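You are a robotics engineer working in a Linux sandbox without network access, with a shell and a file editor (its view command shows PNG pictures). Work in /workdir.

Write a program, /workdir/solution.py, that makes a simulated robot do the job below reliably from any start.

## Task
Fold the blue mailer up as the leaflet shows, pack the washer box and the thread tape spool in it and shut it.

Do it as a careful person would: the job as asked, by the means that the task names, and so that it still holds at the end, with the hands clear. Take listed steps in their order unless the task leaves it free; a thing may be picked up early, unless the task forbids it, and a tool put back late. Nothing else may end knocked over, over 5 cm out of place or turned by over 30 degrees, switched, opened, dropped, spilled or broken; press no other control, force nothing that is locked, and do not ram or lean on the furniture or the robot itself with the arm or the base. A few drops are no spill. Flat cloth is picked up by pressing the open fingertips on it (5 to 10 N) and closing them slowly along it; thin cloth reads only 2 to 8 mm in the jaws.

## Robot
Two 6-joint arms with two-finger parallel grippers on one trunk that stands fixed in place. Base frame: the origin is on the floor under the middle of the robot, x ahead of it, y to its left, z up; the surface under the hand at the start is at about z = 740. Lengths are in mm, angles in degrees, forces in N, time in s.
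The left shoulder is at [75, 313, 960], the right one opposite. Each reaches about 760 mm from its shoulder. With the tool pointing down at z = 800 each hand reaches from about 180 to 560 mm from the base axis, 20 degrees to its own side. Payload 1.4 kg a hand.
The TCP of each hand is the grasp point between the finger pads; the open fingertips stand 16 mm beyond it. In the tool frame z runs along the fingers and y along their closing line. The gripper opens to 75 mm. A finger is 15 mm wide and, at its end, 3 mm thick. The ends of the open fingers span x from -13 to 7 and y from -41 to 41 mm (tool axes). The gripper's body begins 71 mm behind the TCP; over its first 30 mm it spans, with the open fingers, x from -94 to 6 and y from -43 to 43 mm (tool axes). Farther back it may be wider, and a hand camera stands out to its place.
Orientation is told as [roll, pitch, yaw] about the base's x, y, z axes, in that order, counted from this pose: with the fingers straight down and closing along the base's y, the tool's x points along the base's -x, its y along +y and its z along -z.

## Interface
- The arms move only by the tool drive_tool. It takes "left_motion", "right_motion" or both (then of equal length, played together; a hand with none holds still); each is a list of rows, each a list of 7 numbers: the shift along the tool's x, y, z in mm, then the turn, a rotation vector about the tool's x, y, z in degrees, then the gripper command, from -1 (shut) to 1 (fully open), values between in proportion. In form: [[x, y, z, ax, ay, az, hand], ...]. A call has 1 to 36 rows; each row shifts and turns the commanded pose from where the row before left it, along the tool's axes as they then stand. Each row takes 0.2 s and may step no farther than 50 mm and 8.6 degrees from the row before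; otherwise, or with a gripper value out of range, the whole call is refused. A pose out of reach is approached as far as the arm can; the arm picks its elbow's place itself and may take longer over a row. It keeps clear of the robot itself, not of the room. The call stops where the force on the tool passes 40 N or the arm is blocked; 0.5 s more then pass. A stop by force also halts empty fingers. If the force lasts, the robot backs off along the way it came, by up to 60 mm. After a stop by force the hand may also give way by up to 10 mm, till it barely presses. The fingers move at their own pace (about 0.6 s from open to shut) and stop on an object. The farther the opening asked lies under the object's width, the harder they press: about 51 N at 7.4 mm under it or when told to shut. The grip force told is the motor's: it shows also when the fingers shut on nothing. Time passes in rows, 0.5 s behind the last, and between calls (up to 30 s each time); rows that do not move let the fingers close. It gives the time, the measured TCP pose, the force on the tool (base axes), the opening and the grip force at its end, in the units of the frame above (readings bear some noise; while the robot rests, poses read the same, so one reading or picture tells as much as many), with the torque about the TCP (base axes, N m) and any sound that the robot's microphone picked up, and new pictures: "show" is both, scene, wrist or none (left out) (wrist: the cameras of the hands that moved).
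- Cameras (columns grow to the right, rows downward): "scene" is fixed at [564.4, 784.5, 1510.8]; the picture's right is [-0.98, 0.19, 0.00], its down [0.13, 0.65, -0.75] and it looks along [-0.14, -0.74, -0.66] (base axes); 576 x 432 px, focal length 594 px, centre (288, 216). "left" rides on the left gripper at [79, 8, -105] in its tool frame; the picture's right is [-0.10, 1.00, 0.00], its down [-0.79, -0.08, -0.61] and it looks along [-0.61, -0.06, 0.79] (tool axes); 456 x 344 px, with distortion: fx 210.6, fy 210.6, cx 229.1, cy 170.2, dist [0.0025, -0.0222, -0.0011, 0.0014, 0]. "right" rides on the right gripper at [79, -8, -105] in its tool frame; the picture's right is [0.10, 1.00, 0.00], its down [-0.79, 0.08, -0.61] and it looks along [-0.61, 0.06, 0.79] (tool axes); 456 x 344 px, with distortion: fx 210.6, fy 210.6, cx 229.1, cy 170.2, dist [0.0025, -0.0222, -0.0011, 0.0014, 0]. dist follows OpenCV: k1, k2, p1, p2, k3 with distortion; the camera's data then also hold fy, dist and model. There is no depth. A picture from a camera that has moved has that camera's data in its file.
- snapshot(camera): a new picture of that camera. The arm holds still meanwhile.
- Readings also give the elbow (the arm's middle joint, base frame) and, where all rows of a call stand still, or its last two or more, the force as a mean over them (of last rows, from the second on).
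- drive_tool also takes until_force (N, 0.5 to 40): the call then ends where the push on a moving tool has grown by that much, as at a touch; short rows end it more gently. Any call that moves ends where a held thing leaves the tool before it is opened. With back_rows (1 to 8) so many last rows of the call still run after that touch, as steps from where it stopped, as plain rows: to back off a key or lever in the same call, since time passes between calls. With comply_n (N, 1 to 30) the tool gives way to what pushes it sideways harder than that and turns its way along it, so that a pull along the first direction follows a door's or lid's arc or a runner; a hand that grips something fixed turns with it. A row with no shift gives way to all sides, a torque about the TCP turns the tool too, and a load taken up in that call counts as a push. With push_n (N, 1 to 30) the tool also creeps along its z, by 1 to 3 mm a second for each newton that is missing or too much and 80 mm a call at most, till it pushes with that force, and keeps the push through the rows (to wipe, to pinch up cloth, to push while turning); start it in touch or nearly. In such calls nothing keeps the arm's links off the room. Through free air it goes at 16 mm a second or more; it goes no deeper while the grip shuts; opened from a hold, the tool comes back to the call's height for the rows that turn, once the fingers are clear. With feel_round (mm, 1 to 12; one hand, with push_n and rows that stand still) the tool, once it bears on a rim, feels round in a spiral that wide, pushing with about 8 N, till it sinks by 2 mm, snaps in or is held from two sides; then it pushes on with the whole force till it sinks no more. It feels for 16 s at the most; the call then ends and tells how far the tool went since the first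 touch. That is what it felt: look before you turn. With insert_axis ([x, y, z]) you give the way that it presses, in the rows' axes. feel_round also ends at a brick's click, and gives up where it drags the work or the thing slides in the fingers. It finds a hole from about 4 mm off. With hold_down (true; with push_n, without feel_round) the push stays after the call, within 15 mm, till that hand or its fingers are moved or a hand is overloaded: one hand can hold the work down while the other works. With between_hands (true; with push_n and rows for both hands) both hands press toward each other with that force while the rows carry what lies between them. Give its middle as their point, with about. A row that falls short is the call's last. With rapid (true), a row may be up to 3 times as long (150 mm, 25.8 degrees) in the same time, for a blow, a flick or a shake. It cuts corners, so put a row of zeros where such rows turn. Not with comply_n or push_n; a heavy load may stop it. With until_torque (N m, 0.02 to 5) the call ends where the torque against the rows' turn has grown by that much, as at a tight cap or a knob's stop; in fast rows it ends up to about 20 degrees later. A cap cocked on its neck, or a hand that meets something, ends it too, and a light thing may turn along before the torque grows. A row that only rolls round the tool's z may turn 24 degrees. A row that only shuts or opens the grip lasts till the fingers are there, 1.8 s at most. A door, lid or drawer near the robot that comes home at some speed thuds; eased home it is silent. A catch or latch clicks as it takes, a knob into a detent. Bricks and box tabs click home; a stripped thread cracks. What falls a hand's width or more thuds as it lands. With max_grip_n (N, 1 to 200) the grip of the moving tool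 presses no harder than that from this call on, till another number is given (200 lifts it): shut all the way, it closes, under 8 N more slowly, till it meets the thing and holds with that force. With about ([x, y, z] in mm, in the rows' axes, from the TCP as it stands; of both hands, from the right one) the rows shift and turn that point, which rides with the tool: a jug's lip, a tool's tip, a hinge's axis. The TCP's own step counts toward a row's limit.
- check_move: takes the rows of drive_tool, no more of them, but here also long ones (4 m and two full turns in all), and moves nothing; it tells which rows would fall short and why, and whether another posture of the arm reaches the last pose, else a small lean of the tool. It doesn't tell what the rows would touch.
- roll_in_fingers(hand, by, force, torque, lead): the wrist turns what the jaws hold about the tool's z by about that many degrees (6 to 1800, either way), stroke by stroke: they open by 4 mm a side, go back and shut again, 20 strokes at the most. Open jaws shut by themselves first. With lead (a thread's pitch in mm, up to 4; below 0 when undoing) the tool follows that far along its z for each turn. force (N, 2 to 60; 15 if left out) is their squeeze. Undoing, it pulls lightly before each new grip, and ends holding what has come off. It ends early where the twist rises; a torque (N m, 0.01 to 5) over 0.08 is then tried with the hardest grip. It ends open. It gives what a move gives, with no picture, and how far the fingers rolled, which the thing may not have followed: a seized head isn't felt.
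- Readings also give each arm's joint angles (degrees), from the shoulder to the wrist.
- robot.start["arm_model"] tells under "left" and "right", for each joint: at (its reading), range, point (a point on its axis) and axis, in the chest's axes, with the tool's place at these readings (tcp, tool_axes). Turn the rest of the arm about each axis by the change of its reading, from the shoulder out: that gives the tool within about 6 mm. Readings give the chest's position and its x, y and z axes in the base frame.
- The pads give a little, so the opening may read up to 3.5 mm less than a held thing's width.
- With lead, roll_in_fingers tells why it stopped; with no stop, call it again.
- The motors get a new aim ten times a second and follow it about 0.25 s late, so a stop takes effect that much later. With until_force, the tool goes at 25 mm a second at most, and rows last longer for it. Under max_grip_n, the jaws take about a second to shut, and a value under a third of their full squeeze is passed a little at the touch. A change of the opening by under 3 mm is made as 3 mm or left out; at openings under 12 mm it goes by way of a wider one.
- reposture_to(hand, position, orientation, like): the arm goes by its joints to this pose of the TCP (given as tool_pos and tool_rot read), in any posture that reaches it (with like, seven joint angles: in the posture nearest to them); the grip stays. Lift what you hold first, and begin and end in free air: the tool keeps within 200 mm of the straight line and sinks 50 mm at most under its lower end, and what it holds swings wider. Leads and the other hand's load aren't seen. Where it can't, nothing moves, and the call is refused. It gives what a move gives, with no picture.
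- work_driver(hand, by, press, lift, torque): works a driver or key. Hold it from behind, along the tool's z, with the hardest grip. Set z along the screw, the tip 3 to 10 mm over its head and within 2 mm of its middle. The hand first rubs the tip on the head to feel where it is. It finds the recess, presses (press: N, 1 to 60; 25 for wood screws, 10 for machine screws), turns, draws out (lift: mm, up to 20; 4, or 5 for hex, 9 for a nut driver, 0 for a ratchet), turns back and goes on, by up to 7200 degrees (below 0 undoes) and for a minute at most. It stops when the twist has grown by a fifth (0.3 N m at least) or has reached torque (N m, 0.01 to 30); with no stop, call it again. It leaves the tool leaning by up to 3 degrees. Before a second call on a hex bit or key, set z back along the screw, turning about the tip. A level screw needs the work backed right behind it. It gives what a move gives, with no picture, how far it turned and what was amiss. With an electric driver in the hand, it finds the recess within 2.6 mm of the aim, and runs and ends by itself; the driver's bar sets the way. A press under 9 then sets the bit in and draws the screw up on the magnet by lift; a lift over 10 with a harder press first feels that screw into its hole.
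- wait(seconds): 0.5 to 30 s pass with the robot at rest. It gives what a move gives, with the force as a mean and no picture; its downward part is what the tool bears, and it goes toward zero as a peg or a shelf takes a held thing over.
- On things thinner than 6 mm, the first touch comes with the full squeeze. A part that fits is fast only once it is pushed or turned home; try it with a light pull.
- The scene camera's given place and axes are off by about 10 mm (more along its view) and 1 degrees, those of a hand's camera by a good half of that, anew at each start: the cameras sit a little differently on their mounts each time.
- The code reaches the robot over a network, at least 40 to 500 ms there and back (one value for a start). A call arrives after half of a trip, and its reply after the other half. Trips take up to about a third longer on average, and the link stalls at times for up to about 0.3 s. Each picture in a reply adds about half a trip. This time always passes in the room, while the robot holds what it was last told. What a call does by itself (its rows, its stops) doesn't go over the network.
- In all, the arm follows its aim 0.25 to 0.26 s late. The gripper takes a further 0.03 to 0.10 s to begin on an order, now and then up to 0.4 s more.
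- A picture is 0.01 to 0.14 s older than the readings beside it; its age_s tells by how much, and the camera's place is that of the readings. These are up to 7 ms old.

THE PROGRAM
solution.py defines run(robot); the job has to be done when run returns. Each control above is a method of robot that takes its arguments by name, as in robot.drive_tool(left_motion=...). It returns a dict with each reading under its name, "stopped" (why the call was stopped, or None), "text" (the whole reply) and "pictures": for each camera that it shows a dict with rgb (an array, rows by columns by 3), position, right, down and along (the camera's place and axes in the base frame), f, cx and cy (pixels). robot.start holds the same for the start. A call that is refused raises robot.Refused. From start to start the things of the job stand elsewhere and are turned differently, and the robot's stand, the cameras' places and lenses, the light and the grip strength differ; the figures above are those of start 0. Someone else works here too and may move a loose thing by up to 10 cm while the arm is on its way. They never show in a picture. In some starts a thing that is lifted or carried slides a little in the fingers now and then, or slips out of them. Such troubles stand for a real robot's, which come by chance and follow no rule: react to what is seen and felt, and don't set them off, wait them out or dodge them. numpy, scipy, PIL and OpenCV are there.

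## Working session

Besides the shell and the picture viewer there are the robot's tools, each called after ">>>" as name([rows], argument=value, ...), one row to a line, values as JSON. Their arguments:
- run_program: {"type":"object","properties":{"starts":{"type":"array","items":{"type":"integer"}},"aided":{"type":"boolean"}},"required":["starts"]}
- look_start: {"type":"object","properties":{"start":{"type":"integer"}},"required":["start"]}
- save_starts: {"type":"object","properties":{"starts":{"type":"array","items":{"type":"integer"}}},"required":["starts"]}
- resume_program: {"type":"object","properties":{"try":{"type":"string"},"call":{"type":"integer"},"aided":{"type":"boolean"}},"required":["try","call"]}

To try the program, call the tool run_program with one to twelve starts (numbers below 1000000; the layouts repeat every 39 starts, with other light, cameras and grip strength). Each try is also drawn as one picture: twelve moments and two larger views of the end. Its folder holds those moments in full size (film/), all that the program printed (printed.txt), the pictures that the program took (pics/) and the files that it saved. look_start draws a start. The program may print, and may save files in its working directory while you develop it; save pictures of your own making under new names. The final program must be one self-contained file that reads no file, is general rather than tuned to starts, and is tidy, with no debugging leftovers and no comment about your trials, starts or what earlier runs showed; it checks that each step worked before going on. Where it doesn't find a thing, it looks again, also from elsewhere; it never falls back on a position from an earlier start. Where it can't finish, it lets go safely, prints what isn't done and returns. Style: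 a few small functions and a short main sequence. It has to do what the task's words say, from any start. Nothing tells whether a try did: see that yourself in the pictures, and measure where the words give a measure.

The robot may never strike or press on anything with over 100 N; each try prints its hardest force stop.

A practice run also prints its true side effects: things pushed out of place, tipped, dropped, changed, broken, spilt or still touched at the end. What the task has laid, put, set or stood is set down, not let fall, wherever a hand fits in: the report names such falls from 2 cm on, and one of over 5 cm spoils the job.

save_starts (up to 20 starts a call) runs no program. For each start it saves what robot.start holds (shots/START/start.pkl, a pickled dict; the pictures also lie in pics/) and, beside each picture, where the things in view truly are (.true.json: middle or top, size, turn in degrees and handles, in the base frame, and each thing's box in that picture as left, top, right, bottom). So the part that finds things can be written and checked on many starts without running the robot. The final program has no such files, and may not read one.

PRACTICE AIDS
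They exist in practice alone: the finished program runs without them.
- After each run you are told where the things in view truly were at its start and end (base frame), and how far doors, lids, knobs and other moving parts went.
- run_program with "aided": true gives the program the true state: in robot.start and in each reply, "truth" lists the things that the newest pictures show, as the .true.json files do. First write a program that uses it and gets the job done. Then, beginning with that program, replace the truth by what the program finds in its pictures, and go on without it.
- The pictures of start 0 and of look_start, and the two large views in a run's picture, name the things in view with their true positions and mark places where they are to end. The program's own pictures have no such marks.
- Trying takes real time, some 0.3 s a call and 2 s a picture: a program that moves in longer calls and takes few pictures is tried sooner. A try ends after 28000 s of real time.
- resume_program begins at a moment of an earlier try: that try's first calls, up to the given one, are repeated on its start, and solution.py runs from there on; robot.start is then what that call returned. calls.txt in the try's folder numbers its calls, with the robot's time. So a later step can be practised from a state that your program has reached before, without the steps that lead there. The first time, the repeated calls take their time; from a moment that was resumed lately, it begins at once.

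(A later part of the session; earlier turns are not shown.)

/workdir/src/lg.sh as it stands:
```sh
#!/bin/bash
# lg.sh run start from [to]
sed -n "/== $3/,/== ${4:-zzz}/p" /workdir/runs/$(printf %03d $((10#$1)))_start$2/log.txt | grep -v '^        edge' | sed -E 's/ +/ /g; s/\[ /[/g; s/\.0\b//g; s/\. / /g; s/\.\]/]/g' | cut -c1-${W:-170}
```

```bash
cd /workdir/src; sed -n 1,370p steps.py
```

```text
# ---------------------------------------------------------------- looking round

STANDS = [frame(p=shift) @ flat(0, 0, -90) for shift in ((0, 0, 0), (60, 120, 60), (90, -60, 60))]
SURVEY = (([340, 350, 230], [0, -.2, 1], [1, -.2, 0]), ([140, 380, 230], [.25, -.2, 1], [1, -.2, 0]),
          ([260, 450, 220], [0, -.35, 1], [0, -1, 0]))
WORK_VIEWS = (([130, -40, 110], [.15, -.5, .85], [0, -1, 0]), ([135, 0, 150], [0, -.2, 1], [1, 0, 0]),
              ([190, 20, 120], [.55, .1, .83], [-1, 0, 0]), ([130, 0, 120], [.5, 0, .85], [1, 0, 0]),
              ([190, -50, 150], [.62, -.2, .75], [0, -1, 0]))


def survey(cell):
    """Finds the blank, the table and the goods, and chooses where to work."""
    views = []
    for stand in STANDS:
        views += cell.tour(stand, SURVEY)
        for arm in cell.arms.values():
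            own = [view for view in views if view.arm is arm]
            tints = np.array([view.tint(2, 0) for view in own])
            arm.mount, arm.cast = find_mount(own), np.median([arm.cast, *tints[tints > .17]])
        if (blank := find_blank(views)) is not None:
            break
    check(blank is not None, "the blank isn't to be seen")
    cell.box = blank
    cell.see_blank(views)
    cell.goods = {good: find_good(views, good, cell.table, cell.box @ panel_frames({})) for good in GOODS}
    cell.bench, cell.edge_pose = choose_bench(cell.table), choose_edge_pose(cell.table)


def choose_bench(table):
    """The pose for folding: between the arms, and well on the table."""
    def amiss(y):
        return abs(y) + 9 * max(0, 80 - table.depth([400, y, 0])) + 9 * max(0, 60 - table.room_at([400, y - 70]))
    y = min(range(-160, 160, 4), key=amiss)
    return flat(400, y, -90 + y / 10)


def at_edge(table, x, yaw):
    """The blank's pose with its front wall over the table's edge, this far along the edge."""
    along = np.cross(UP, table.inward)
    return flat(*(x * along - table.inward * (table.depth(turn(UP, yaw) @ [HOOK_X, -112, 0]) + OVERHANG))[:2], yaw)


def choose_edge_pose(table):
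    """The pose at the edge that leaves the arms the most leeway for swinging the floor up."""
    def score(box):
        rim = apply(box, RIM_START)
        ease = min(*(leeway(-1, each.pose) for each in swing_aims(box)), leeway(1, hold_back_wall(box, 60).pose),
                   leeway(1, hold_back_wall(box, 5).pose), (rim[RIM_START[:, 1] < 54, 0].min() - 150) / 2)
        return min(ease, 15) - abs(place(box)[2] - square) / 10 - np.sum((table.room_at(rim) < 4) & (table.depth(rim) > 30)) / 2
    square = np.degrees(np.arctan2(-table.inward[0], table.inward[1]))
    return max((at_edge(table, x, square + d) for x in range(-100, 440, 20) for d in range(-28, 29, 7)), key=score)


# ---------------------------------------------------------------- sliding the blank

MIDDLE = frame(p=[0, 50, 0])
PRESS_POINTS = [(0, -60), (0, 20), (0, 100), (0, 210)] + [(s * x, y) for s in NAME for x, y in ((150, 0), (60, 165), (60, -50))]


def next_lay(table, box, goal):
    """Where one stroke should take the blank on its way to the goal. It is turned well away from the edge."""
    start, end = place(box @ MIDDLE), place(goal @ MIDDLE)
    way = end - start
    way[2] = (way[2] + 180) % 360 - 180
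    if abs(way[2]) > 30:
        way[:2] += 80 * table.inward[:2]
        way[2] *= norm(way[:2]) < 90
    return flat(*(start + way / max(1, norm(way[:2]) / 80, abs(way[2]) / 22))) @ inv(MIDDLE)


def press(side, point, height, force=(0, 0, 0), pace=25):
    """Closed fingertips over a point of the table, leaning back as far as the reach asks."""
    reach = (point - shoulder(side)) * [1, 1, 0]
    wrist = UP - unit(reach) * np.interp(norm(reach), [380, 650], [0, .8]) + [0, -.25 * side, 0]
    return aim(np.eye(4), point + height * UP, wrist, [-.3, -side, 0], force=force, pace=pace)


def choose_press_points(table, box, target):
    """For each hand where a stroke starts and ends, allowing for slip: far apart, on the table and within reach."""
    def ease(side, ends):
        poses = [press(side, end, 5).pose for end in ends]
        return min(*(leeway(side, pose) for pose in poses), *(table.room_at(ends) - 25),
                   *(440 - table.depth(apply(pose, np.vstack(HAND))).max() for pose in poses))

    def score(pair):
        (right, _, right_ease), (left, _, left_ease) = pair
        gap = clearance(press(1, right[0], 5).pose, apply(press(-1, left[0], 5).pose, np.vstack(HAND)))
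        gap = min(gap - 60, (left - right)[:, 1].min() - 40)
        return 30 * min(right_ease, left_ease, gap / 3, 10) + norm(left[0] - right[0])
    ends = [np.array([apply(pose, [*point, 0]) for pose in (box, target)]) for point in PRESS_POINTS]
    ends = [np.array([start, end + (end - start) * (.15 + 9 / max(norm(end - start), 6))]) for start, end in ends]
    options = [[(each, side, ease(side, each)) for each in ends] for side in NAME]
    return {side: each for each, side, _ in max(product(*options), key=score)}


def stroke(cell, target):
    """Presses on the blank with both hands and slides it toward the target."""
    points, ways = choose_press_points(cell.table, cell.box, target), {}
    for side, (start, end) in points.items():
        pull = 3.5 * (end - start) / max(norm(end - start), 10) - 9 * UP
        ways[side] = [press(side, start, 70, pace=45), press(side, start, 8), press(side, start, 4, -9 * UP, 10),
                      press(side, start, 4, pull), press(side, end, 4, pull, 12), press(side, end, 5, pace=10),
                      press(side, end, 30, pace=15), press(side, end, 130, pace=40).opened(75)]
    cell.move(ways)
    cell.box = target
    cell.see_blank([cell.view(side) for side in NAME])


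def lies_at_edge(cell):
    off = place(inv(cell.edge_pose) @ cell.box)
    return abs(off[0]) < 20 and abs(off[2]) < 5 and abs(cell.table.depth(apply(cell.box, [HOOK_X, -112, 0])) + OVERHANG) < 8


def slide_to_edge(cell):
    for _ in range(20):
        along = cell.edge_pose[:3, 3] @ np.cross(UP, cell.table.inward)
        cell.edge_pose = at_edge(cell.table, along, place(cell.edge_pose)[2])
        if lies_at_edge(cell):
            return
        stroke(cell, next_lay(cell.table, cell.box, cell.edge_pose))
    raise Trouble("the blank doesn't slide to the table's edge")


def measure_arms(cell):
    """Learns the arms' errors in the postures of the work."""
    cell.see_blank(cell.tour(cell.bench, WORK_VIEWS))


# ---------------------------------------------------------------- front and back wall

HOOK_X, OVERHANG, SWING = -50, 42, 104


def walled(box, side, wall, angle):
    """A wall's frame: x along its crease toward this side, y into the box and z up the wall."""
    R = [[1, 0, 0], [0, -wall * sin(angle), wall * cos(angle)], [0, cos(angle), sin(angle)]]
    return sided(box, side) @ frame(R, [0, wall * 53.9, 1.5])


def tipped(box, angle):
    """The mailer's frame with the floor swung up about the back crease."""
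    return box @ hinge([0, 53.9, 1.5], [-1, 0, 0], angle)


def hold_back_wall(box, height, force=0):
    return aim(box, [55, 84, height], [.55, .58, .6], [1, 0, 0], force=[0, 0, -force])


def hook(box, angle, force=0, slope=60):
    """The left hand's lower finger under the front wall, with the floor swung up by this angle."""
    def ray(a):
        return np.array([0, -cos(a), sin(a)])
    point = [HOOK_X, 53.9, 1.5] + 165.8 * ray(angle) - 1.5 * ray(angle + 90) - 25 * ray(max(angle, slope))
    push = force * (ray(angle + 90) - ray(angle) * (angle < slope))
    return aim(box, point, ray(slope), [-1, 0, 0], 72, UP, push, pace=14)


def wall_grip(box, side, angle, gap=0, press=0, torque=0, tilt=38, pace=14):
    """A hand's pinch on the front wall, which presses the box down and bends the wall inward."""
    F = walled(box, side, -1, angle)
    down = F[:3, :3].T @ [0, 0, -press]
    return aim(F, [44, 0, 34], tilted(tilt), [1, 0, 0], gap, None, down, np.cross([0, 0, -34], down) - [torque, 0, 0], pace)


def swing_aims(box):
    """The left hand's chief poses while it swings the floor up and lays it down again."""
    return [hook(box, 0).shifted(box[:3, :3] @ [0, -28, -4]), *(hook(box, angle) for angle in (0, 50, SWING)),
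            *(wall_grip(tipped(box, angle), -1, 62 - angle, tilt=24) for angle in (57, 0))]


def pinches_card(cell, side):
    return 1 < cell.arms[side].opening < 7


def swing_floor(cell):
    """Creases the back wall: the right hand holds it down, and the left one swings the floor up over it."""
    box, under = cell.box, hook(cell.box, 0)
    cell.go(1, hold_back_wall(box, 12).shifted(110 * UP, 40), hold_back_wall(box, 30), hold_back_wall(box, 9),
            hold_back_wall(box, 5, 11))
    cell.go(-1, *(under.shifted(box[:3, :3] @ by, pace) for by, pace in
                  (([0, -28, 150], 40), ([0, -28, 40], 35), ([0, -28, -4], 15), ([0, 0, -4], 10))),
            *(hook(box, angle, .7 + angle / 130) for angle in np.linspace(10, SWING, 9)))
    cell.wait(3)
    cell.go(-1, hook(box, 85), hook(box, 65), *(wall_grip(tipped(box, 57), -1, 3, gap, tilt=24) for gap in (66, 20, 0, 0)))
    check(pinches_card(cell, -1), "the front wall wasn't caught")
    lifted = hold_back_wall(box, 15)
    cell.rest({1: [hold_back_wall(box, 9), lifted, lifted.backed(60)]})


def crease_front(cell):
    """Lays the floor down by the pinched front wall, takes it to the bench and bends that wall well over."""
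    def grip(box, angle, **options):
        return wall_grip(box, -1, angle, tilt=24, **options)
    box, turned = cell.box, cell.bench @ frame(turn(UP, 24))
    way = inv(box) @ turned
    way = np.r_[way[:3, 3], rotvec(way[:3, :3])]
    cell.go(-1, *(grip(tipped(box, angle), 62 - angle, press=1) for angle in (45, 33, 20)),
            grip(box, 65, press=2, torque=100),
            *(grip(box @ twist(way * share), 85, press=2, torque=130) for share in np.linspace(0, 1, 5)),
            *(grip(turned, angle, press=1 + angle / 50, torque=2.1 * angle) for angle in (100, 115, 128, 140)))
    cell.wait(11)
    cell.box = cell.bench @ frame(turn(UP, -10))
    cell.go(-1, grip(turned, 115, press=1, torque=100), grip(turned, 88, press=1), grip(cell.box, 88, press=1),
            grip(cell.box, 85))
    let_go(cell, -1)
    cell.look({"front": 81, "back": 45})


def let_go(cell, side, distance=70, gap=30):
    """Opens a hand and draws it back."""
    cell.hold(None)
    here = cell.arms[side].aim
    slack = Aim(here.pose, gap)
    cell.rest({side: [here.opened(here.gap), slack, slack.backed(distance), slack.backed(distance).shifted(40 * UP)]})


def crease_back(cell):
    """Bends the back wall well over by its right ear."""
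    def grip(angle, gap=0, torque=0, out=0, pace=14):
        F = walled(box, 1, 1, angle)
        down = F[:3, :3].T @ [0, 0, -torque / 108 - (torque > 0)]
        return aim(F, [104 + out, 0, 33 + out / 4], tilted(30), [-1, 0, 0], gap, None, down,
                   np.cross([0, 0, -33], down) - [torque, 0, 0], pace)
    box, rest = cell.box, cell.angles["back"]
    first = max(rest, 47) + 10
    cell.go(1, grip(80, 45, out=90, pace=40), grip(first, 45, out=45, pace=30), grip(first, 45, pace=20),
            grip(first), grip(first))
    check(pinches_card(cell, 1), "the back wall wasn't caught")
    cell.go(1, *(grip(angle, torque=4 * (angle - max(rest, angle / 2))) for angle in np.linspace(first + 15, 140, 5)))
    cell.wait(11)
    cell.rest({1: [grip(110, torque=100), grip(84), grip(84, 30), grip(84, 30, out=45, pace=30),
                   grip(84, 30, out=90, pace=40)]})
    cell.look({"back": 78})


def take_front_wall(cell, side):
    """One hand takes the box by its front wall and holds it at the bench."""
    if cell.holder == side:
        return
    if cell.holder:
        let_go(cell, cell.holder)
        cell.look()
    around = wall_grip(cell.box, side, cell.angles["front"], 36, pace=20)
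    cell.go(side, around.backed(70).shifted(50 * UP, 40), around.backed(45), around, around.opened(0),
            wall_grip(cell.box, side, 88, press=1), wall_grip(cell.bench, side, 88, press=2))
    check(pinches_card(cell, side), "the front wall wasn't caught")
    cell.box, cell.angles["front"] = cell.bench, 88
    cell.hold(side)
    cell.look()


def back_to_bench(cell):
    """Slides the box back if it has wandered from the bench."""
    off = place(inv(cell.bench) @ cell.box)
    if norm(off[:2]) > 25 or abs(off[2]) > 8:
        take_front_wall(cell, -1)
        let_go(cell, -1)
        cell.look()


# ---------------------------------------------------------------- ears and sides

def fold_ear(cell, side, wall):
    """Pokes an ear far inward, so that it springs back to square. At first its wall comes along."""
    def poke(angle, force=0, clear=0):
        F = walled(cell.box, side, wall, np.interp(angle, [0, 20, 70, 110], [rest, 90, 90, rest]))
        normal = np.array([-sin(angle), cos(angle), 0])
        height = np.interp(angle, [40, 70, 130], [25, 17, 8]) if wall > 0 else 17
        lean = np.interp(angle, [0, 60, 150], [-.05, .05, .45])
        return aim(F, [85 + 36 * cos(angle), 36 * sin(angle), height] - (5 + clear) * normal,
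                   tilted(np.interp(height, [17, 25], [35, 41])) + [0, lean, 0], [-1, 0, 0],
                   force=force * (normal - .35 * UP * (angle > 95)), pace=14)
    take_front_wall(cell, -side)
    ear, rest = named(side, WALL[wall] + " ear"), cell.angles[WALL[wall]]
    before, after = poke(0, clear=12), poke(85, clear=8)
    cell.go(side, before.backed(70, 40), before.backed(35), before,
            *(poke(angle, np.interp(angle, [0, 20, 150], [0, 1.6, 2.4])) for angle in np.linspace(20, 150, 7)))
    cell.wait(6)
    cell.rest({side: [poke(125, 1), poke(105), after, after.backed(70)]})
    cell.look({ear: 88}, {ear: 20})
    check(cell.angles[ear] > 76, "an ear doesn't stay in")


ROLL = ((45, 50, 40), (70, 48, 40), (100, 45, 39), (115, 42, 38), (130, 38, 37), (145, 33, 36), (160, 30, 32))


def on_inner_wall(raised, bent, out):
    """A point on the inner wall's outside, with the outer wall raised and the inner one bent over by these angles."""
    legs = ((58, raised), (7, raised + bent / 2), (out, raised + bent), (2, raised + bent - 90))
    return np.array([88.2, 0, 1.5]) + sum(length * tilted(90 - angle) for length, angle in legs)


def astride(F, point, tilt, gap, force=(0, 0, 0), pace=12):
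    """A hand astride a side of the box, with its inner finger at this point."""
    wrist = tilted(tilt) * cos(32) + [0, -sin(32), 0]
    return aim(F, point, wrist, [0, -1, 0], gap, tilted(90 + tilt), force, pace=pace)


def raise_side(cell, side):
    """The holding hand rolls the box a little, the other gets under the lifted side and raises it."""
    def rolled(share):
        return wall_grip(frame(p=8 * share * UP) @ box @ hinge([-side * 88.2, 0, 0], [0, -side, 0], 15 * share), -side, 88)
    box, F, under = cell.box, sided(cell.box, side), on_inner_wall(20, 15, 40)
    cell.go(-side, rolled(.5), rolled(1))
    cell.go(side, astride(F, under + [70, 0, 25], 58, 0, pace=40), astride(F, under + [40, 0, -4], 58, 0, pace=25),
            astride(F, under, 58, 0, pace=20))
    cell.go(-side, rolled(.5), wall_grip(box, -side, 88, press=3))
    cell.go(side, *(astride(F, on_inner_wall(raised, bent, 42), 55, gap, raised / 80 * tilted(-raised - bent))
                    for raised, bent, gap in ((36, 14, 0), (52, 15, 20), (68, 16, 40), (84, 20, 54))))


def rolling(box, side, bent, prop, out, raised=90, loose=0):
    """One finger props the outer wall so high up, and the other rolls the inner wall over and down."""
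    point = on_inner_wall(raised, bent, out)
    span = point - ([88.2, 0, 0] + prop * tilted(90 - raised) + 2 * tilted(180 - raised))
    return astride(sided(box, side), point + loose / 2 * unit(span), np.degrees(np.arctan2(span[2], -span[0])),
                   norm(span) + loose, np.array([-1.2 * (bent < 90), 0, -bent / 50]) * (not loose))


def on_ears(box, side, height, gap, force=0, pace=20):
    """The fingers' sloping edges across both ears of a side: pressed down, these set front and back wall upright."""
    F = sided(box, side) @ frame(turn(UP, -4), [85, 0, 0])
    return aim(F, [-23, 0, height], tilted(50), [-1, 0, 0], gap, force=[0, 0, -force], pace=pace)


def hold_upright(cell, side):
    box, gap = cell.box, np.interp(cell.angles["back"], [76, 88], [74, 48])
    cell.go(side, on_ears(box, side, 110, gap, pace=35).backed(30), on_ears(box, side, 80, gap),
            on_ears(box, side, 65, gap, 3, 10), on_ears(box, side, 60, 48, 8, 10))


def pinch_side(cell, side):
    """Pinches the inner wall to the outer one just over the floor, and pushes its tabs to their slots."""
    def pinch(gap, height, force=0):
        return astride(F, [86.7 - gap if gap else 83, 0, height], 0, gap, [0, force / 4, -force])
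    F, arm = sided(cell.box, side), cell.arms[side]
    cell.go(side, pinch(30, 24, 1), pinch(36, 15, 1), pinch(38, 4, 3), max_grip_n=12)
    height = arm.pose()[2, 3] - TABLE + 6
    cell.go(side, *(pinch(gap, height) for gap in (38, 24, 12, 0, 0, 0)))
    for squeeze in (20, 30, 45):
        if arm.opening > 11:
            cell.go(side, pinch(0, height), pinch(0, height), max_grip_n=squeeze)
    cell.go(side, pinch(0, height, 14), max_grip_n=12)
    cell.wait(2)
    slack = pinch(0, height)
    cell.go(side, pinch(0, height, 4), slack.opened(18), slack.opened(18))
    cell.go(side, slack.opened(60), slack.opened(60), slack.opened(60).shifted(75 * UP, 25), max_grip_n=200)
    cell.rest({side: []})


def press_side(cell, side):
    """Presses on top of a side, so that its tabs click home."""
    def top(height, force=0, pace=20):
        return aim(sided(cell.box, side), [81, 0, height], [.15, -.25, 1], [1, 0, 0],
                   force=[0, force / 8, -force], pace=pace)
    cell.go(side, top(100, pace=35), top(80), top(63, 2, 10), top(61, 24))
    cell.wait(1.5)
    cell.rest({side: [top(62, 2), top(100)]})


def fold_side(cell, side):
    """Raises the outer wall, and locks the inner wall over the ears while the other hand holds the box upright."""
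    creases, clicks = [named(side, part) for part in ("outer", "top", "inner")], cell.clicks
    take_front_wall(cell, -side)
    if cell.angles[creases[0]] < 30:
        raise_side(cell, side)
        cell.go(side, *(rolling(cell.box, side, *each) for each in ROLL[:3]))
    else:
```

```bash
cd /workdir/src; sed -n 370,720p steps.py
```

```text
    else:
        around = rolling(cell.box, side, *ROLL[3], 54, 18)
        cell.go(side, around.backed(60, 40), around, *(rolling(cell.box, side, *ROLL[3], raised) for raised in (60, 75, 90)))
    let_go(cell, -side)
    hold_upright(cell, -side)
    cell.go(side, *(rolling(cell.box, side, *each) for each in ROLL[3:]))
    cell.angles.update(zip(creases, (52, 48, 63)), front=84, back=84)
    pinch_side(cell, side)
    press_side(cell, side)
    cell.rest({-side: [on_ears(cell.box, -side, 64, 48), on_ears(cell.box, -side, 90, 48).backed(30)]})
    if cell.clicks > clicks:
        cell.angles.update(dict.fromkeys(creases, 90), front=88, back=88)
    cell.look()
    check(cell.clicks > clicks and cell.angles[creases[0]] > 80, "the tabs haven't clicked home")


# ---------------------------------------------------------------- the goods

FAR, TILTS = 660, (32, 42)
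FOLDED = {crease: 90 for crease in PANELS if crease.split()[-1] not in ("floor", "lid", "flap", "wing")}


def rim_points(box, angles):
    return np.einsum("nij,nj->ni", (box @ panel_frames(angles))[RIM_PANEL, :3], np.c_[RIM_START, np.ones(len(RIM_START))])


def grasp(pose, tilt, slope=0, gap=75, force=0, pace=20):
    """The left hand round a good, leaning toward the x of its pose."""
    return aim(pose @ hinge([0, 0, 9], [1, 0, 0], slope), [-tilt / 14, 0, 2 + 6 * sin(tilt)], tilted(tilt), [1, 0, 0], gap,
               force=[0, 0, -force], pace=pace)


def choose_grasp(cell, good, pose, mailer, tilts):
    """How easily the good can be taken at this pose beside the mailer's points, and by which pose, tilt and slope."""
    def ease(option):
        taking = grasp(*option)
        poses = taking.pose, taking.backed(100).pose, taking.shifted(30 * UP).pose
        return min(*(leeway(-1, each) for each in poses), *(clearance(each, points) / 2 - 4 for each in poses), 14) - abs(option[2]) / 3
    others = [apply(at, GOODS[0].solid * [1.4, 1.4, 1]) for other, at in cell.goods.items() if other is not good and at is not None]
    points = np.vstack([mailer[mailer[:, 2] > TABLE + 10], *others, np.zeros(3)])
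    poses = [pose @ frame(turn(UP, heading)) for heading in range(0, 360, 20 if good.round else 180)]
    best = max(product(poses, tilts, (0,) if good.round else (0, -10, 10)), key=ease)
    return ease(best), best


def seek(cell, good, views):
    """Finds the good in these views or, failing that, from elsewhere."""
    for stand in (*STANDS, None):
        cell.goods[good] = find_good(views, good, cell.table, cell.box @ panel_frames(cell.angles))
        if cell.goods[good] is not None:
            return
        check(stand is not None, f"the {good.name} isn't to be seen")
        views = cell.tour(frame(p=50 * UP) @ stand, SURVEY)


def within_reach(pose):
    """The pose, or one nearer to the left arm if it lies too far out for a grasp."""
    way = (shoulder(-1) - pose[:3, 3]) * [1, 1, 0]
    return frame(p=unit(way) * (norm(way) - FAR + 35)) @ pose if norm(way) > FAR else pose


def draw_near(cell, good):
    """Slides a good within reach, with a fingertip on top of it."""
    def tip(point, height, force=0, pace=15):
        return aim(np.eye(4), point + (good.height + height) * UP, UP + 1.1 * near, np.cross(near, UP),
                   force=force * (near / 2 - UP), pace=pace)
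    start, cell.goods[good] = cell.goods[good][:3, 3], within_reach(cell.goods[good])
    end = cell.goods[good][:3, 3]
    near = unit(end - start)
    cell.go(-1, tip(start + 30 * near, 60, pace=35), tip(start, 12), tip(start, -3, 3), tip(end, -3, 3),
            tip(end - 5 * near, 0), tip(end, 50))


def reach_round(cell, good, tilts):
    """Brings the open left hand round the good, with a look from above and one at the end. Gives the grasp."""
    arm, mailer = cell.arms[-1], rim_points(cell.box, cell.angles)
    for looks in range(10):
        if looks and within_reach(cell.goods[good]) is not cell.goods[good]:
            draw_near(cell, good)
        _, hold = choose_grasp(cell, good, within_reach(cell.goods[good]), mailer, tilts)
        near, over = grasp(*hold).backed(30), grasp(*hold).backed(100, 40)
        if looks and arm.opening > 70 and norm(over.pose[:3, 3] - arm.pose()[:3, 3]) < 20 * looks + 30:
            cell.go(-1, over, near, grasp(*hold, force=1, pace=10))
            seen = find_good([cell.view(-1)], good, cell.table, cell.box @ panel_frames(cell.angles))
            if seen is None or norm(seen[:3, 3] - hold[0][:3, 3]) < 12:
                return hold
            cell.go(-1, near, over)
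        else:
            cell.go(-1, over.shifted(60 * UP, 40), over)
        seek(cell, good, [cell.view(-1)])
    raise Trouble(f"the hand can't get round the {good.name}")


def pick(cell, good, tilts):
    """Takes the good with the left hand and lifts it a little. Gives the hand's tilt."""
    hold = reach_round(cell, good, tilts)
    cell.go(-1, grasp(*hold, gap=0, force=1), *[grasp(*hold, gap=0)] * 3, grasp(*hold[:2], gap=0).shifted(26 * UP, 15),
            max_grip_n=25)
    check(holds(cell, good), f"the {good.name} wasn't caught")
    return hold[1]


def holds(cell, good):
    return -6 < cell.arms[-1].opening - good.width < 4


def put(cell, good, pose, tilt, over):
    """Carries the good by way of these poses, sets it down at the last one and lets go."""
    cell.go(-1, *(grasp(each, tilt, gap=0, pace=25) for each in over))
    check(holds(cell, good), f"the {good.name} has slipped out")
    cell.go(-1, grasp(frame(p=8 * UP) @ pose, tilt, gap=0, pace=15), grasp(pose, tilt, gap=0, force=1.5, pace=8))
    check(holds(cell, good), f"the {good.name} has slipped out")
    free = grasp(pose, tilt, gap=good.width + 7)
    cell.go(-1, free, free, free.backed(20, 10), free.backed(45), free.backed(45).shifted(60 * UP), max_grip_n=200)


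def swept_points(cell):
    """The points that the blank passes on its way to the edge and on to the bench, and those where the hands work."""
    lays, turned = [cell.box], cell.bench @ frame(turn(UP, 24))
    for _ in range(14):
        lays.append(next_lay(cell.table, lays[-1], cell.edge_pose))
    carried = [flat(*each) for each in np.linspace(place(cell.edge_pose), place(turned), 6)]
    carried += [cell.bench @ frame(turn(UP, yaw)) for yaw in (12, 0, -10)]
    hands = apply(cell.bench, list(product(range(-280, 281, 40), range(-100, 121, 44), [0])))
    return np.vstack([hands, *(rim_points(each, {}) for each in lays), *(rim_points(each, {"back": 45}) for each in carried)])


def clear_way(cell, good):
    """Moves the good aside if it lies in the blank's way or couldn't be packed from where it is."""
    def suits(pose, margin):
        return (norm((swept - pose[:3, 3])[:, :2], axis=1).min() > 45 + 2 * margin
                and choose_grasp(cell, good, pose, folded, TILTS)[0] > margin)
    swept, folded = swept_points(cell), rim_points(cell.bench, FOLDED)
    if cell.goods[good] is None:
        seek(cell, good, [])
    if suits(cell.goods[good], 3):
        return
    spots = GRID[::5, ::5][(cell.table.room[::5, ::5] > 55) & (norm(GRID[::5, ::5] - shoulder(-1), axis=2) < 720)]
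    others = [at[:3, 3] for other, at in cell.goods.items() if other is not good and at is not None]
    poses = [flat(*spot[:2], np.degrees(np.arctan2(*(shoulder(-1) - spot)[1::-1])))
             for spot in sorted(spots, key=lambda spot: norm(spot - cell.goods[good][:3, 3]))
             if all(norm(spot - other) > 95 for other in others)]
    pose = next((pose for margin in (8, 3, 0) for pose in poses if suits(pose, margin)), None)
    check(pose is not None, f"there is no room for the {good.name}")
    tilt = pick(cell, good, [tilt for tilt in (18, *TILTS) if leeway(-1, grasp(pose, tilt).pose) > 0] or TILTS)
    put(cell, good, pose, tilt, [frame(p=26 * UP) @ pose])
    cell.goods[good] = pose


def pack(cell, good):
    """Carries the good round the lid's wing and over the left side, and sets it on the floor."""
    back_to_bench(cell)
    tilt = pick(cell, good, TILTS)
    start = apply(inv(cell.box), cell.goods[good][:3, 3])
    y = tilt - 29
    way = [(-205, np.clip(start[1], 0, 110), 26), (-205, -5, 26), (-150, -5, 72), (good.slot, -5, 72), (good.slot, y, 62),
           (good.slot, y, 3)]
    *over, slot = [cell.box @ frame(turn(UP, -90), point) for point in way]
    put(cell, good, slot, tilt, over)
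    cell.goods[good] = None
    cell.rest({-1: [cell.arms[-1].aim.shifted(-130 * cell.box[:3, 0] - 20 * cell.box[:3, 1])]})
    cell.look()


# ---------------------------------------------------------------- the lid

def lidded(box, side, lean):
    """The lid's frame, like a wall's, at this lean from the vertical."""
    return walled(box @ frame(p=58 * UP), side, 1, 90 + lean)


def flapped(box, side, lean, bend):
    return lidded(box, side, lean) @ frame(turn([-1, 0, 0], bend), 104.7 * UP)


def lean_of_lid(cell):
    return cell.angles["back"] + cell.angles["lid"] - 90


def take_lid(cell, side):
    """One hand holds the box by the lid, from the side, across the wing that is still flat."""
    def grip(lean, gap=0, press=0):
        return aim(lidded(cell.box, side, lean), [59, 0, 28], tilted(65), -UP, gap, force=[0, 0, -press])
    if cell.holder != side:
        around = grip(lean_of_lid(cell), 56)
        cell.go(side, around.backed(125, 40), around, around.opened(0), grip(0, press=3), grip(0, press=3))
        check(pinches_card(cell, side), "the lid wasn't caught")
        cell.angles["lid"] = 90 - cell.angles["back"]
        cell.hold(side)
        cell.look()


def take_flap(cell, side):
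    """One hand holds the box by the folded flap."""
    F = flapped(cell.box, side, lean_of_lid(cell), cell.angles["flap"])
    around, pressed = (aim(F, [44, 0, 22], tilted(45), [1, 0, 0], gap, force=-press * F[2, :3]) for gap, press in ((40, 0), (0, 5)))
    cell.go(side, around.backed(70, 40), around, around.opened(0), pressed, pressed)
    check(pinches_card(cell, side), "the flap wasn't caught")
    cell.hold(side)
    cell.look()


def fold_wing(cell, side):
    """One finger sweeps the wing inward; the other gets behind the lid, and both squeeze the wing on."""
    def sweep(angle, gap=0, force=0, clear=0, out=35):
        normal = np.array([-sin(angle), cos(angle), 0])
        point = [77 + out * cos(angle), out * sin(angle), np.interp(angle, [90, 150], [48, 36])]
        point = point - (clear + np.interp(angle, [0, 80, 100], [5.5, 4.5, 1.5])) * normal
        wrist = tilted(65) + [0, np.interp(angle, [0, 60, 95, 135], [.14, .25, .25, .05]), 0]
        return aim(lidded(cell.box, side, lean_of_lid(cell)), point, wrist, -UP, gap, [0, -1, 0],
                   force * normal * [1, angle < 100, 0], pace=14)
    cell.work(sweep(0, clear=14).backed(50, 40), sweep(0, clear=14), sweep(20, 0, .9), sweep(40, 0, 1.7))
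    cell.work(sweep(60, 0, 2.3), sweep(78, 46, 2.9))
    cell.work(sweep(95, 46, 3.3), sweep(115, 41, 3), sweep(135, 29, 2))
    cell.work(sweep(150, 19.3, out=32), sweep(160, 14, out=31))
    cell.wait(6)
    cell.work(sweep(135, 32, 1), sweep(110, 43), sweep(85, 46, clear=6), sweep(85, 46, clear=6).backed(45))
    cell.rest({side: []})
    cell.look({named(side, "wing"): 92}, {named(side, "wing"): 30})
    check(cell.angles[named(side, "wing")] > 86, "a wing doesn't stay in")


def fold_first_wing(cell):
    back_to_bench(cell)
    take_lid(cell, -1)
    fold_wing(cell, 1)


def fold_flap(cell):
    """Pokes the flap over, only so far that it still springs against the front wall when shut."""
    def poke(angle, force=0, clear=0, pace=10):
        normal = np.array([0, cos(angle), -sin(angle)])
        out = np.interp(angle, [50, 100], [44, 37])
        point = [25, out * sin(angle), 104.7 + out * cos(angle)] - (5 + clear) * normal
        wrist = tilted(np.interp(angle, [0, 90], [36, 24])) + [0, .12, 0]
        return aim(lidded(cell.box, 1, lean_of_lid(cell)), point, wrist, [1, 0, 0],
                   force=force * np.array([0, cos(angle - 18), -sin(angle - 18)]), pace=pace)
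    take_lid(cell, -1)
    cell.work(poke(0, clear=16).backed(55, 40), poke(0, clear=16, pace=20), poke(10, 1.5))
    reached, force = 10, 3
    for _ in range(14):
        goal = min(reached + 15, 104)
        cell.work(poke(goal, force))
        _, ahead, up = apply(inv(lidded(cell.box, 1, lean_of_lid(cell))), cell.arms[1].pose()[:3, 3])
        reached = np.degrees(np.arctan2(ahead, up - 104.7)) + 7
        force = np.clip(force + (goal - reached) / 8, 3, 10)
        if reached > 100:
            break
    cell.wait(4)
    cell.work(poke(80, 2), poke(55, clear=8), poke(55, clear=8).backed(50))
    cell.rest({1: []})
    cell.look({"flap": 62})
    check(cell.angles["flap"] > 45, "the flap doesn't stay bent")


def fold_second_wing(cell):
    if cell.holder:
        let_go(cell, -1, 125, 36)
        cell.look()
    take_flap(cell, 1)
    fold_wing(cell, -1)
    let_go(cell, 1, gap=36)
    cell.look()


def straddle(box, lean, bend, force, loose=0):
    """The right hand astride the crease between lid and flap, with a finger on each."""
    front = apply(flapped(np.eye(4), 1, lean, bend), [0, -1.5, 33])
    gap = apply(lidded(np.eye(4), 1, lean), [0, -1.5, (front[2] - 60) / cos(lean)])[1] - front[1]
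    return aim(box, front, tilted(np.interp(lean, [0, 26], [24, 12])), [1, 0, 0], gap + loose, [0, 1, 0], [0, -force / 10, -force], pace=12)


def swing_lid(cell, lean):
    """Turns the hand that has wedged the flap about the lid's crease, till the lid leans so far."""
    here, crease = cell.arms[1].aim, apply(cell.box, [0, 53.9, 59.5])
    cell.go(1, *(Aim(hinge(crease, cell.box[:3, 0], angle) @ here.pose, here.gap, np.r_[-4.5 * UP, 0, 0, 0], 12)
                 for angle in np.linspace(0, lean - lean_of_lid(cell), 4)[1:]))
    cell.look({"lid": lean, "flap": cell.angles["flap"]})


def tighten_wedge(cell):
    """Squeezes the flap toward the lid till it will pass behind the front wall."""
    for _ in range(5):
        here, short = cell.arms[1].aim, 125 - cell.angles["flap"]
        if short < 6:
            return
        cell.go(1, Aim(here.backed(-short / 6).pose, here.gap - max(3, short / 3), np.r_[-4.5 * UP, 0, 0, 0], 4))
        cell.look({"lid": cell.angles["lid"], "flap": 116})
    raise Trouble("the flap slips from the fingers")


def shut(cell):
    """Brings the lid down, wedges the flap in behind the front wall and presses the lid home."""
    def on_lid(lean, force=0, lift=0):
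        point = apply(lidded(np.eye(4), 1, lean), [0, -1.5 - lift, 72])
        return aim(cell.box, point, [.15, -.2, 1], [1, 0, 0], 66, [0, -1, 0], [0, 0, -force], [-33 * force, 0, 0], 12)
    box, over = cell.box, straddle(cell.box, 0, cell.angles["flap"], 0, 14)
    cell.go(1, over.shifted(box[:3, :3] @ [60, -30, 40], 40), over.shifted(20 * UP, 25), over, straddle(box, 6, 85, 2.2, 14),
            straddle(box, 11, 100, 3.6, 10), straddle(box, 16, 102, 4), straddle(box, 26, 116, 4.7))
    cell.look({"lid": 24, "flap": 110})
    for lean in (46, 72):
        tighten_wedge(cell)
        swing_lid(cell, lean)
    check(lean_of_lid(cell) > 64 and cell.angles["flap"] > 95, "the flap hasn't gone in")
    cell.go(1, on_lid(73, 4))
    cell.go(1, on_lid(82, 5.5), on_lid(90, 7), on_lid(91, 9))
    cell.wait(12)
    cell.rest({1: [on_lid(90, 3), on_lid(90, lift=10), on_lid(90, lift=60)]})
    cell.angles["flap"] = 88
    cell.look({"lid": 90})
    check(lean_of_lid(cell) > 84, "the lid doesn't stay shut")


# ---------------------------------------------------------------- the job

def get_clear(cell):
    """Lets go of everything, a good only on the ground, and takes both hands back."""
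    cell.hold(None)
    for side, arm in cell.arms.items():
        here = arm.aim.opened(arm.aim.gap)
        if here.gap == 0 and arm.opening > 35:
            here = here.shifted((TABLE + 14 - here.pose[2, 3]) * UP, 10)
        slack = here.opened(min(arm.opening + 24, 75))
        way = [here, slack, slack, slack.backed(60, 20), slack.backed(60).shifted(50 * UP)]
        if cell.bench is not None and norm(here.pose - home(cell.bench, side).pose) > 1:
            cell.go(side, *way, max_grip_n=200)
            cell.rest({side: []})


def attempt(cell, step, *args):
    """Tries a step up to four times, with a new look after each mishap. Gives what went wrong at last, or None."""
    for tries in range(4):
        try:
            if tries and cell.bench is not None:
                cell.look()
            step(cell, *args)
            return None
        except (Trouble, cell.robot.Refused) as trouble:
            mishap = trouble
        with suppress(Trouble, cell.robot.Refused):
            get_clear(cell)
    return mishap
```

```bash
cd /workdir/src; ls ../runs | tail -14; W=200 ./lg.sh 57 36 back earRB | head -70
```

```text
050_start18
050_start36
050_start4
051_start4
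052_start0
053_start0
054_start0
055_start0
056_start0
057_start18
057_start29
057_start36
057_start4
057_start8
== back (call 79)
 #82 crease_back:991 t192 r p[103 71 35] e[-1 -0.8 5.6] o2.1
 #83 crease_back:994 t196 r p[98 31 32] e[-5.8 2.2 9.5] o2.1
 #85 crease_back:996 t214 r p[201 -21 149] e[0.3 1 -1.3] o74.8
 LOOK 87 crease_back:998 cpu 1.5 est [413.4 9.4 -98.2] front=151 back=79
 true [417, 13, 741] -98 t0 front=82? back=138?
== earRF (call 85)
 #89 take_front_wall:1009 t227 l p[-24 -44 51] e[0.6 28.9 15.9] o33.6
TROUBLE fold_ear the front wall wasn't caught
 #90 get_clear:1458 t229 r p[246 -41 246] e[0.4 -0.5 1.7] o74.8
 #91 get_clear:1459 t230 r p[206 -35 152] e[-0.9 -1 1.9] o74.8
 #92 get_clear:1458 t233 l p[-61 -77 135] e[-0.6 2.3 2.1] o57.3
 #93 get_clear:1459 t236 l p[-170 -88 151] e[-0.3 0.5 1.5] o75
 LOOK 95 attempt:1467 cpu 1.6 est [255.9 5 -118.7] front=152 back=78 Lfe=3 Lw=11
 true [260, 7, 741] -118 t0 front=79? back=80 Lbe=5 Lw=13
 TEXT 96 stops so far: 1, the hardest at 40 N
 TEXT 96 stopped in row 33 (left hand): the force on the tool passed its limit at 40 N (the readings are from after the stop); the commanded pose is now the measured one
 #96 take_front_wall:1009 t246 l p[-113 182 8] e[0 0 0] o35.9
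TROUBLE fold_ear stopped in row 33 (left hand): the force on the tool passed its limit at 40 N (the readings are from after the stop); the commanded pose is now the measured one
 TEXT 97 stops so far: 1, the hardest at 40 N
 #97 get_clear:1458 t248 r p[165 181 245] e[0.4 0.4 -0.5] o74.8
 TEXT 98 stops so far: 1, the hardest at 40 N
 #98 get_clear:1459 t249 r p[126 176 150] e[-0.3 -0.4 0.4] o74.8
 TEXT 99 stops so far: 1, the hardest at 40 N
 #99 get_clear:1458 t252 l p[-147 228 100] e[1.5 41.1 -5.8] o60.1
 TEXT 100 stops so far: 1, the hardest at 40 N
 #100 get_clear:1459 t256 l p[-204 -9 150] e[3.4 -2.2 -0.5] o75
 LOOK 102 attempt:1467 cpu 1.4 est [255.4 5.8 -118.9] front=152 back=76 lid=4 Lfe=6 Lw=12
 true [260, 7, 741] -118 t0 front=79? back=80 Lbe=5 Lw=13
 TEXT 103 stops so far: 2, the hardest at 40 N
 TEXT 103 stopped in row 33 (left hand): the force on the tool passed its limit at 40 N (the readings are from after the stop); the commanded pose is now the measured one
 #103 take_front_wall:1009 t265 l p[-122 179 8] e[0 0 0] o35.7
TROUBLE fold_ear stopped in row 33 (left hand): the force on the tool passed its limit at 40 N (the readings are from after the stop); the commanded pose is now the measured one
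 TEXT 104 stops so far: 2, the hardest at 40 N
 #104 get_clear:1458 t268 r p[164 185 243] e[0.1 0.6 -1.7] o74.8
 TEXT 105 stops so far: 2, the hardest at 40 N
 #105 get_clear:1459 t269 r p[125 176 150] e[-0.3 -1.6 -0.5] o74.8
 TEXT 106 stops so far: 2, the hardest at 40 N
 #106 get_clear:1458 t272 l p[-155 225 90] e[0.4 41 -17.8] o59.6
 TEXT 107 stops so far: 2, the hardest at 40 N
 #107 get_clear:1459 t276 l p[-204 -7 148] e[2.7 -0.5 -1.9] o74.8
 LOOK 109 attempt:1467 cpu 1.4 est [255.4 6.3 -118.8] front=154 back=75 lid=6 Lfe=7 Lbe=4 Lw=13
 true [260, 7, 741] -118 t0 front=79? back=80 Lbe=5 Lw=13
 TEXT 110 stops so far: 3, the hardest at 40 N
 TEXT 110 stopped in row 34 (left hand): the force on the tool passed its limit at 40 N (the readings are from after the stop); the commanded pose is now the measured one
 #110 take_front_wall:1009 t285 l p[-116 173 5] e[0 0 0] o36.1
TROUBLE fold_ear stopped in row 34 (left hand): the force on the tool passed its limit at 40 N (the readings are from after the stop); the commanded pose is now the measured one
 TEXT 111 stops so far: 3, the hardest at 40 N
 #111 get_clear:1458 t288 r p[166 183 243] e[0.6 0.1 -0.7] o74.8
 TEXT 112 stops so far: 3, the hardest at 40 N
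 #112 get_clear:1459 t289 r p[126 176 151] e[-0.7 -1.9 0.8] o74.8
 TEXT 113 stops so far: 3, the hardest at 40 N
 #113 get_clear:1458 t292 l p[-151 231 107] e[-0.8 52 -5.8] o60.5
 TEXT 114 stops so far: 3, the hardest at 40 N
 #114 get_clear:1459 t296 l p[-204 -6 150] e[2.5 -0.4 -0.2] o72.5
FAILED earRF stopped in row 34 (left hand): the force on the tool passed its limit at 40 N (the readings are from after the stop); the commanded pose is now the measured one
 true [260, 7, 741] -118 t0 front=79? back=80 Lbe=5 Lw=13
end 295.6 cpu 23
```

```bash
cd /workdir/src; W=200 ./lg.sh 57 29 survey clearW | head -50
```

```text
== survey (call 0)
 #1 survey:780 t3 r p[349 -340 970] e[-1 0.5 -0.3] o75 | l p[349 341 969] e[-1.5 0.6 -1.4] o75
 #4 survey:780 t5 r p[379 -143 968] e[-1.1 -3.5 -1.8] o75 | l p[379 142 969] e[-0.7 1.9 -1 ] o75
 #7 survey:780 t9 r p[450 -259 959] e[0.5 1.4 -0.5] o75 | l p[450 259 959] e[0.3 -1.5 -1.3] o75
 LOOK 9 survey:789 cpu 1.7 est [468.2 -198.4 -166.6] 
 true [482, -197, 741] -167 t0 
== clearS (call 7)
 #10 reach_round:1221 t15 l p[-143 -164 83] e[0.6 0.5 2.5] o75
 #12 seek:1185 t19 r p[147 110 280] e[-0.9 -0.5 -0 ] o75 | l p[-9 -550 279] e[0.4 1.2 -0.7] o75
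 #15 seek:1185 t21 r p[71 -76 279] e[-0.9 1.5 -0.9] o75 | l p[7 -353 277] e[-0.1 -3.5 -3.1] o75
 #18 seek:1185 t24 r p[30 55 271] e[-2.4 -0.4 1.2] o75 | l p[-88 -450 268] e[0.5 -0.2 -1.7] o75
 #21 reach_round:1221 t28 l p[-144 -166 82] e[0.6 -0.2 1.6] o75
 #23 draw_near:1202 t34 l p[-172 -149 64] e[-2.3 -2.1 -2.2] o0
 #24 reach_round:1221 t38 l p[-150 -208 82] e[1.5 -0.3 1.5] o75
 #26 seek:1185 t41 r p[147 110 279] e[-0.5 -0.3 -0.8] o75 | l p[-10 -551 279] e[0.1 0 -0.9] o75
 #29 seek:1185 t43 r p[73 -75 281] e[0.9 2.6 0.9] o75 | l p[6 -349 279] e[-1.6 0.2 -1.4] o75
 #32 seek:1185 t47 r p[32 56 270] e[0 0.2 -0.4] o75 | l p[-89 -450 270] e[-0.1 -0.3 -0.2] o75
 #35 reach_round:1221 t50 l p[-163 -207 80] e[-0.1 0.5 -0.8] o75
 #37 seek:1185 t54 r p[148 110 281] e[-0.2 -0.4 0.6] o75 | l p[-9 -551 280] e[0.6 0 0 ] o75
 #40 seek:1185 t56 r p[72 -78 279] e[0.1 -0.5 -0.8] o75 | l p[7 -353 278] e[-0.3 -3.8 -1.6] o75
 #43 seek:1185 t59 r p[31 53 270] e[-1.5 -2.3 0.1] o75 | l p[-87 -450 267] e[1.3 0 -2.7] o75
 #46 reach_round:1221 t63 l p[-163 -208 82] e[-0.6 -0.6 1.3] o75
 #48 seek:1185 t66 r p[147 110 280] e[-1.1 -0.7 0.3] o75 | l p[-8 -551 277] e[1.9 0.3 -2.6] o75
 #51 seek:1185 t68 r p[73 -77 280] e[0.4 0.6 -0.2] o75 | l p[8 -351 277] e[0.6 -1.6 -3.4] o75
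 #54 seek:1185 t72 r p[32 55 271] e[-0.4 -0.8 0.5] o75 | l p[-88 -449 268] e[0.9 1.2 -1.8] o75
 #57 reach_round:1221 t75 l p[-162 -211 80] e[0.3 -3.1 0 ] o75
 #59 seek:1185 t79 r p[148 110 281] e[0.1 -0.9 0.5] o75 | l p[-10 -551 279] e[0.3 -0.3 -1.3] o75
 #62 seek:1185 t81 r p[74 -78 277] e[2.1 -0.3 -2.7] o75 | l p[7 -351 278] e[-0.3 -1.9 -1.7] o75
 #65 seek:1185 t84 r p[32 54 270] e[0 -1.5 -0.4] o75 | l p[-87 -450 268] e[1.8 -0.4 -2.4] o75
 #68 reach_round:1221 t88 l p[-163 -208 81] e[-0.3 -0.9 1.1] o75
 #70 seek:1185 t91 r p[147 110 280] e[-1.1 -0.3 -0.1] o75 | l p[-10 -551 279] e[0.1 0.3 -1.2] o75
 #73 seek:1185 t94 r p[73 -75 280] e[0.9 2.6 -0.2] o75 | l p[7 -353 276] e[-0.4 -3.2 -3.6] o75
 #76 seek:1185 t97 r p[30 56 271] e[-2.3 -0.2 1.2] o75 | l p[-89 -449 268] e[-0.6 1.3 -2.2] o75
 #79 reach_round:1221 t101 l p[-163 -208 81] e[-1.3 0.1 0.5] o75
 #81 seek:1185 t104 r p[147 109 280] e[-0.7 -1.3 -0 ] o75 | l p[-9 -549 277] e[0.6 1.6 -2.9] o75
 #84 seek:1185 t106 r p[73 -75 279] e[0.4 2.2 -1.4] o75 | l p[7 -353 275] e[-0.6 -3.6 -4.7] o75
 #87 seek:1185 t109 r p[29 54 270] e[-2.9 -1.6 0.3] o75 | l p[-89 -449 267] e[-0.9 0.8 -2.7] o75
 #90 reach_round:1221 t113 l p[-162 -209 80] e[0.6 -1.7 -0.6] o75
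 #92 seek:1185 t117 r p[148 109 280] e[-0.3 -1 0 ] o75 | l p[-6 -549 277] e[4 2.3 -2.6] o75
 #95 seek:1185 t118 r p[72 -77 278] e[-0.7 -0 -1.8] o75 | l p[6 -351 277] e[-0.9 -1.5 -3.1] o75
 #98 seek:1185 t122 r p[32 55 270] e[-0.4 -1 0.4] o75 | l p[-88 -450 268] e[1 0.2 -1.6] o75
 #101 reach_round:1221 t126 l p[-165 -209 81] e[-3.1 -1 0.8] o75
 #103 seek:1185 t129 r p[147 109 280] e[-0.8 -1.6 -0.2] o75 | l p[-7 -550 276] e[2.6 0.7 -3.5] o75
 #106 seek:1185 t131 r p[71 -78 282] e[-1.2 -0.4 2.2] o75 | l p[9 -351 277] e[1.6 -1 -2.8] o75
 #109 seek:1185 t134 r p[31 54 269] e[-1.3 -1.3 -1.1] o75 | l p[-87 -449 267] e[1.6 0.6 -3.1] o75
TROUBLE clear_way the hand can't get round the thread tape spool
 #112 get_clear:1458 t138 r p[-21 60 392] e[-72.6 8.9 15.4] o75
 #113 get_clear:1459 t140 r p[144 23 157] e[-6.7 1.6 7.1] o75
 #114 get_clear:1458 t142 l p[-137 -431 387] e[-68.1 23.6 10.4] o75
 #115 get_clear:1459 t144 l p[17 -337 148] e[0.5 -3.1 -1.6] o75
```

```bash
cd /workdir/src; cat lk.py tv.py; W=200 ./lg.sh 57 36 front back | head -20; ls ../runs/057_start29 | head -30
```

```text
exec(open('tv.py').read())
def getlook(run,n):
    d=load('/workdir/runs/%s/look%03d.pkl'%(run,n)); d['views']=[load('/workdir/runs/%s/v%03d.pkl'%(run,i)) for i in range(d['n']+1,d['end']+1)]
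    m=d['true']['blue mailer']; d['tbox']=flat(*m['centre'][:2],m['yaw']); d['tang']={k:d['true'][k].get('now',0) if k in d['true'] else 0 for k in PANELS}; return d
def pm(v,box,ang): return v.paint_mailer(inv(v.pose())@box@panel_frames(ang))
def mis(V,box,ang): return sum((v.known*(v.blue-pm(v,box,ang)/255)**2).sum() for v in V)
def sa(a): return ' '.join('%s=%.0f'%(sh(k),v) for k,v in a.items() if abs(v)>3)
# offline helpers
import pickle,glob,time,os,sys
for f in ('core','model','vision','cell','steps','dev'):
    if os.path.exists('/workdir/src/%s.py'%f): exec(open('/workdir/src/%s.py'%f).read())
np.set_printoptions(precision=1,suppress=True,linewidth=200)
def se3(v): return frame(Rotation.from_rotvec(v[3:]).as_matrix(),v[:3])
NOM={-1:inv(TIP)@se3([79.2,7.7,-104.2,-0.4964,-0.5475,1.6017]),1:inv(TIP)@se3([79.2,-7.8,-104.4,-0.5337,-0.4839,1.4153])}
def mkarms():
    A={}
    for h in NOM:
        a=Arm.__new__(Arm); a.side=h; a.name=NAME[h]; a.errors=np.zeros(15); a.mount=NOM[h]; a.cast=.31; A[h]=a
    return A
def loadold(f,A,cal=False):
    d=pickle.load(open(f,'rb'))
    for h,a in A.items():
        a.q=d['q'][a.name]; a.opening=d['op'][a.name]
        if cal: a.errors=np.r_[d['mis'][a.name],np.zeros(9)]; a.mount=inv(TIP)@d['mount'][a.name]
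    s=-1 if d['cam']=='left' else 1
    A[s].told_mount=inv(forward(s,A[s].q)[0])@camera_frame(d['pic'])
    v=View(A[s],A[-s],d['pic']); v.d=d; return v
def overlay(v,img,gam=.7):
    o=(255*(v.rgb[...,::-1]/255)**gam*(.7+.3*v.known[...,None])).astype(np.uint8); e=cv2.morphologyEx(np.uint8(img),cv2.MORPH_GRADIENT,np.ones((2,2)))>0; o[e]=(0,0,255); return o
def sheet(ims,cols,sc=1):
    ims=[cv2.resize(i if i.ndim==3 else np.dstack([i]*3),None,fx=sc,fy=sc,interpolation=cv2.INTER_AREA) for i in ims]
    while len(ims)%cols: ims.append(ims[0]*0)
    cv2.imwrite('/workdir/tmp/a.png',np.vstack([np.hstack(ims[i:i+cols]) for i in range(0,len(ims),cols)]))
def top_image(V): return np.dstack([mosaic(V,[v.rgb[...,c] for v in V])[0] for c in (2,1,0)]).astype(np.uint8)
== front (call 74)
 #76 crease_front:962 t164 l p[107 12 26] e[-2.7 4.2 3 ] o2.5
 #78 crease_front:968 t179 l p[-41 -54 37] e[3.1 3.4 1.4] o2.5
 #79 let_go:979 t184 l p[-177 -82 149] e[1.3 0 -1.5] o74.5
 LOOK 81 crease_front:971 cpu 1.5 est [403 4.5 -99.1] front=151 back=42
 true [406, 9, 741] -99 t0 front=82 back=42?
== back (call 79)
calls.txt
film
film.png
log.txt
look117.pkl
look233.pkl
look349.pkl
pics
printed.txt
sig_007_clearS.npy
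solution.py
st_007_clearS.pkl
v002.pkl
v003.pkl
v005.pkl
v006.pkl
v008.pkl
v009.pkl
v011.pkl
v013.pkl
v014.pkl
v016.pkl
v017.pkl
v019.pkl
v020.pkl
v022.pkl
v025.pkl
v027.pkl
v028.pkl
v030.pkl
```

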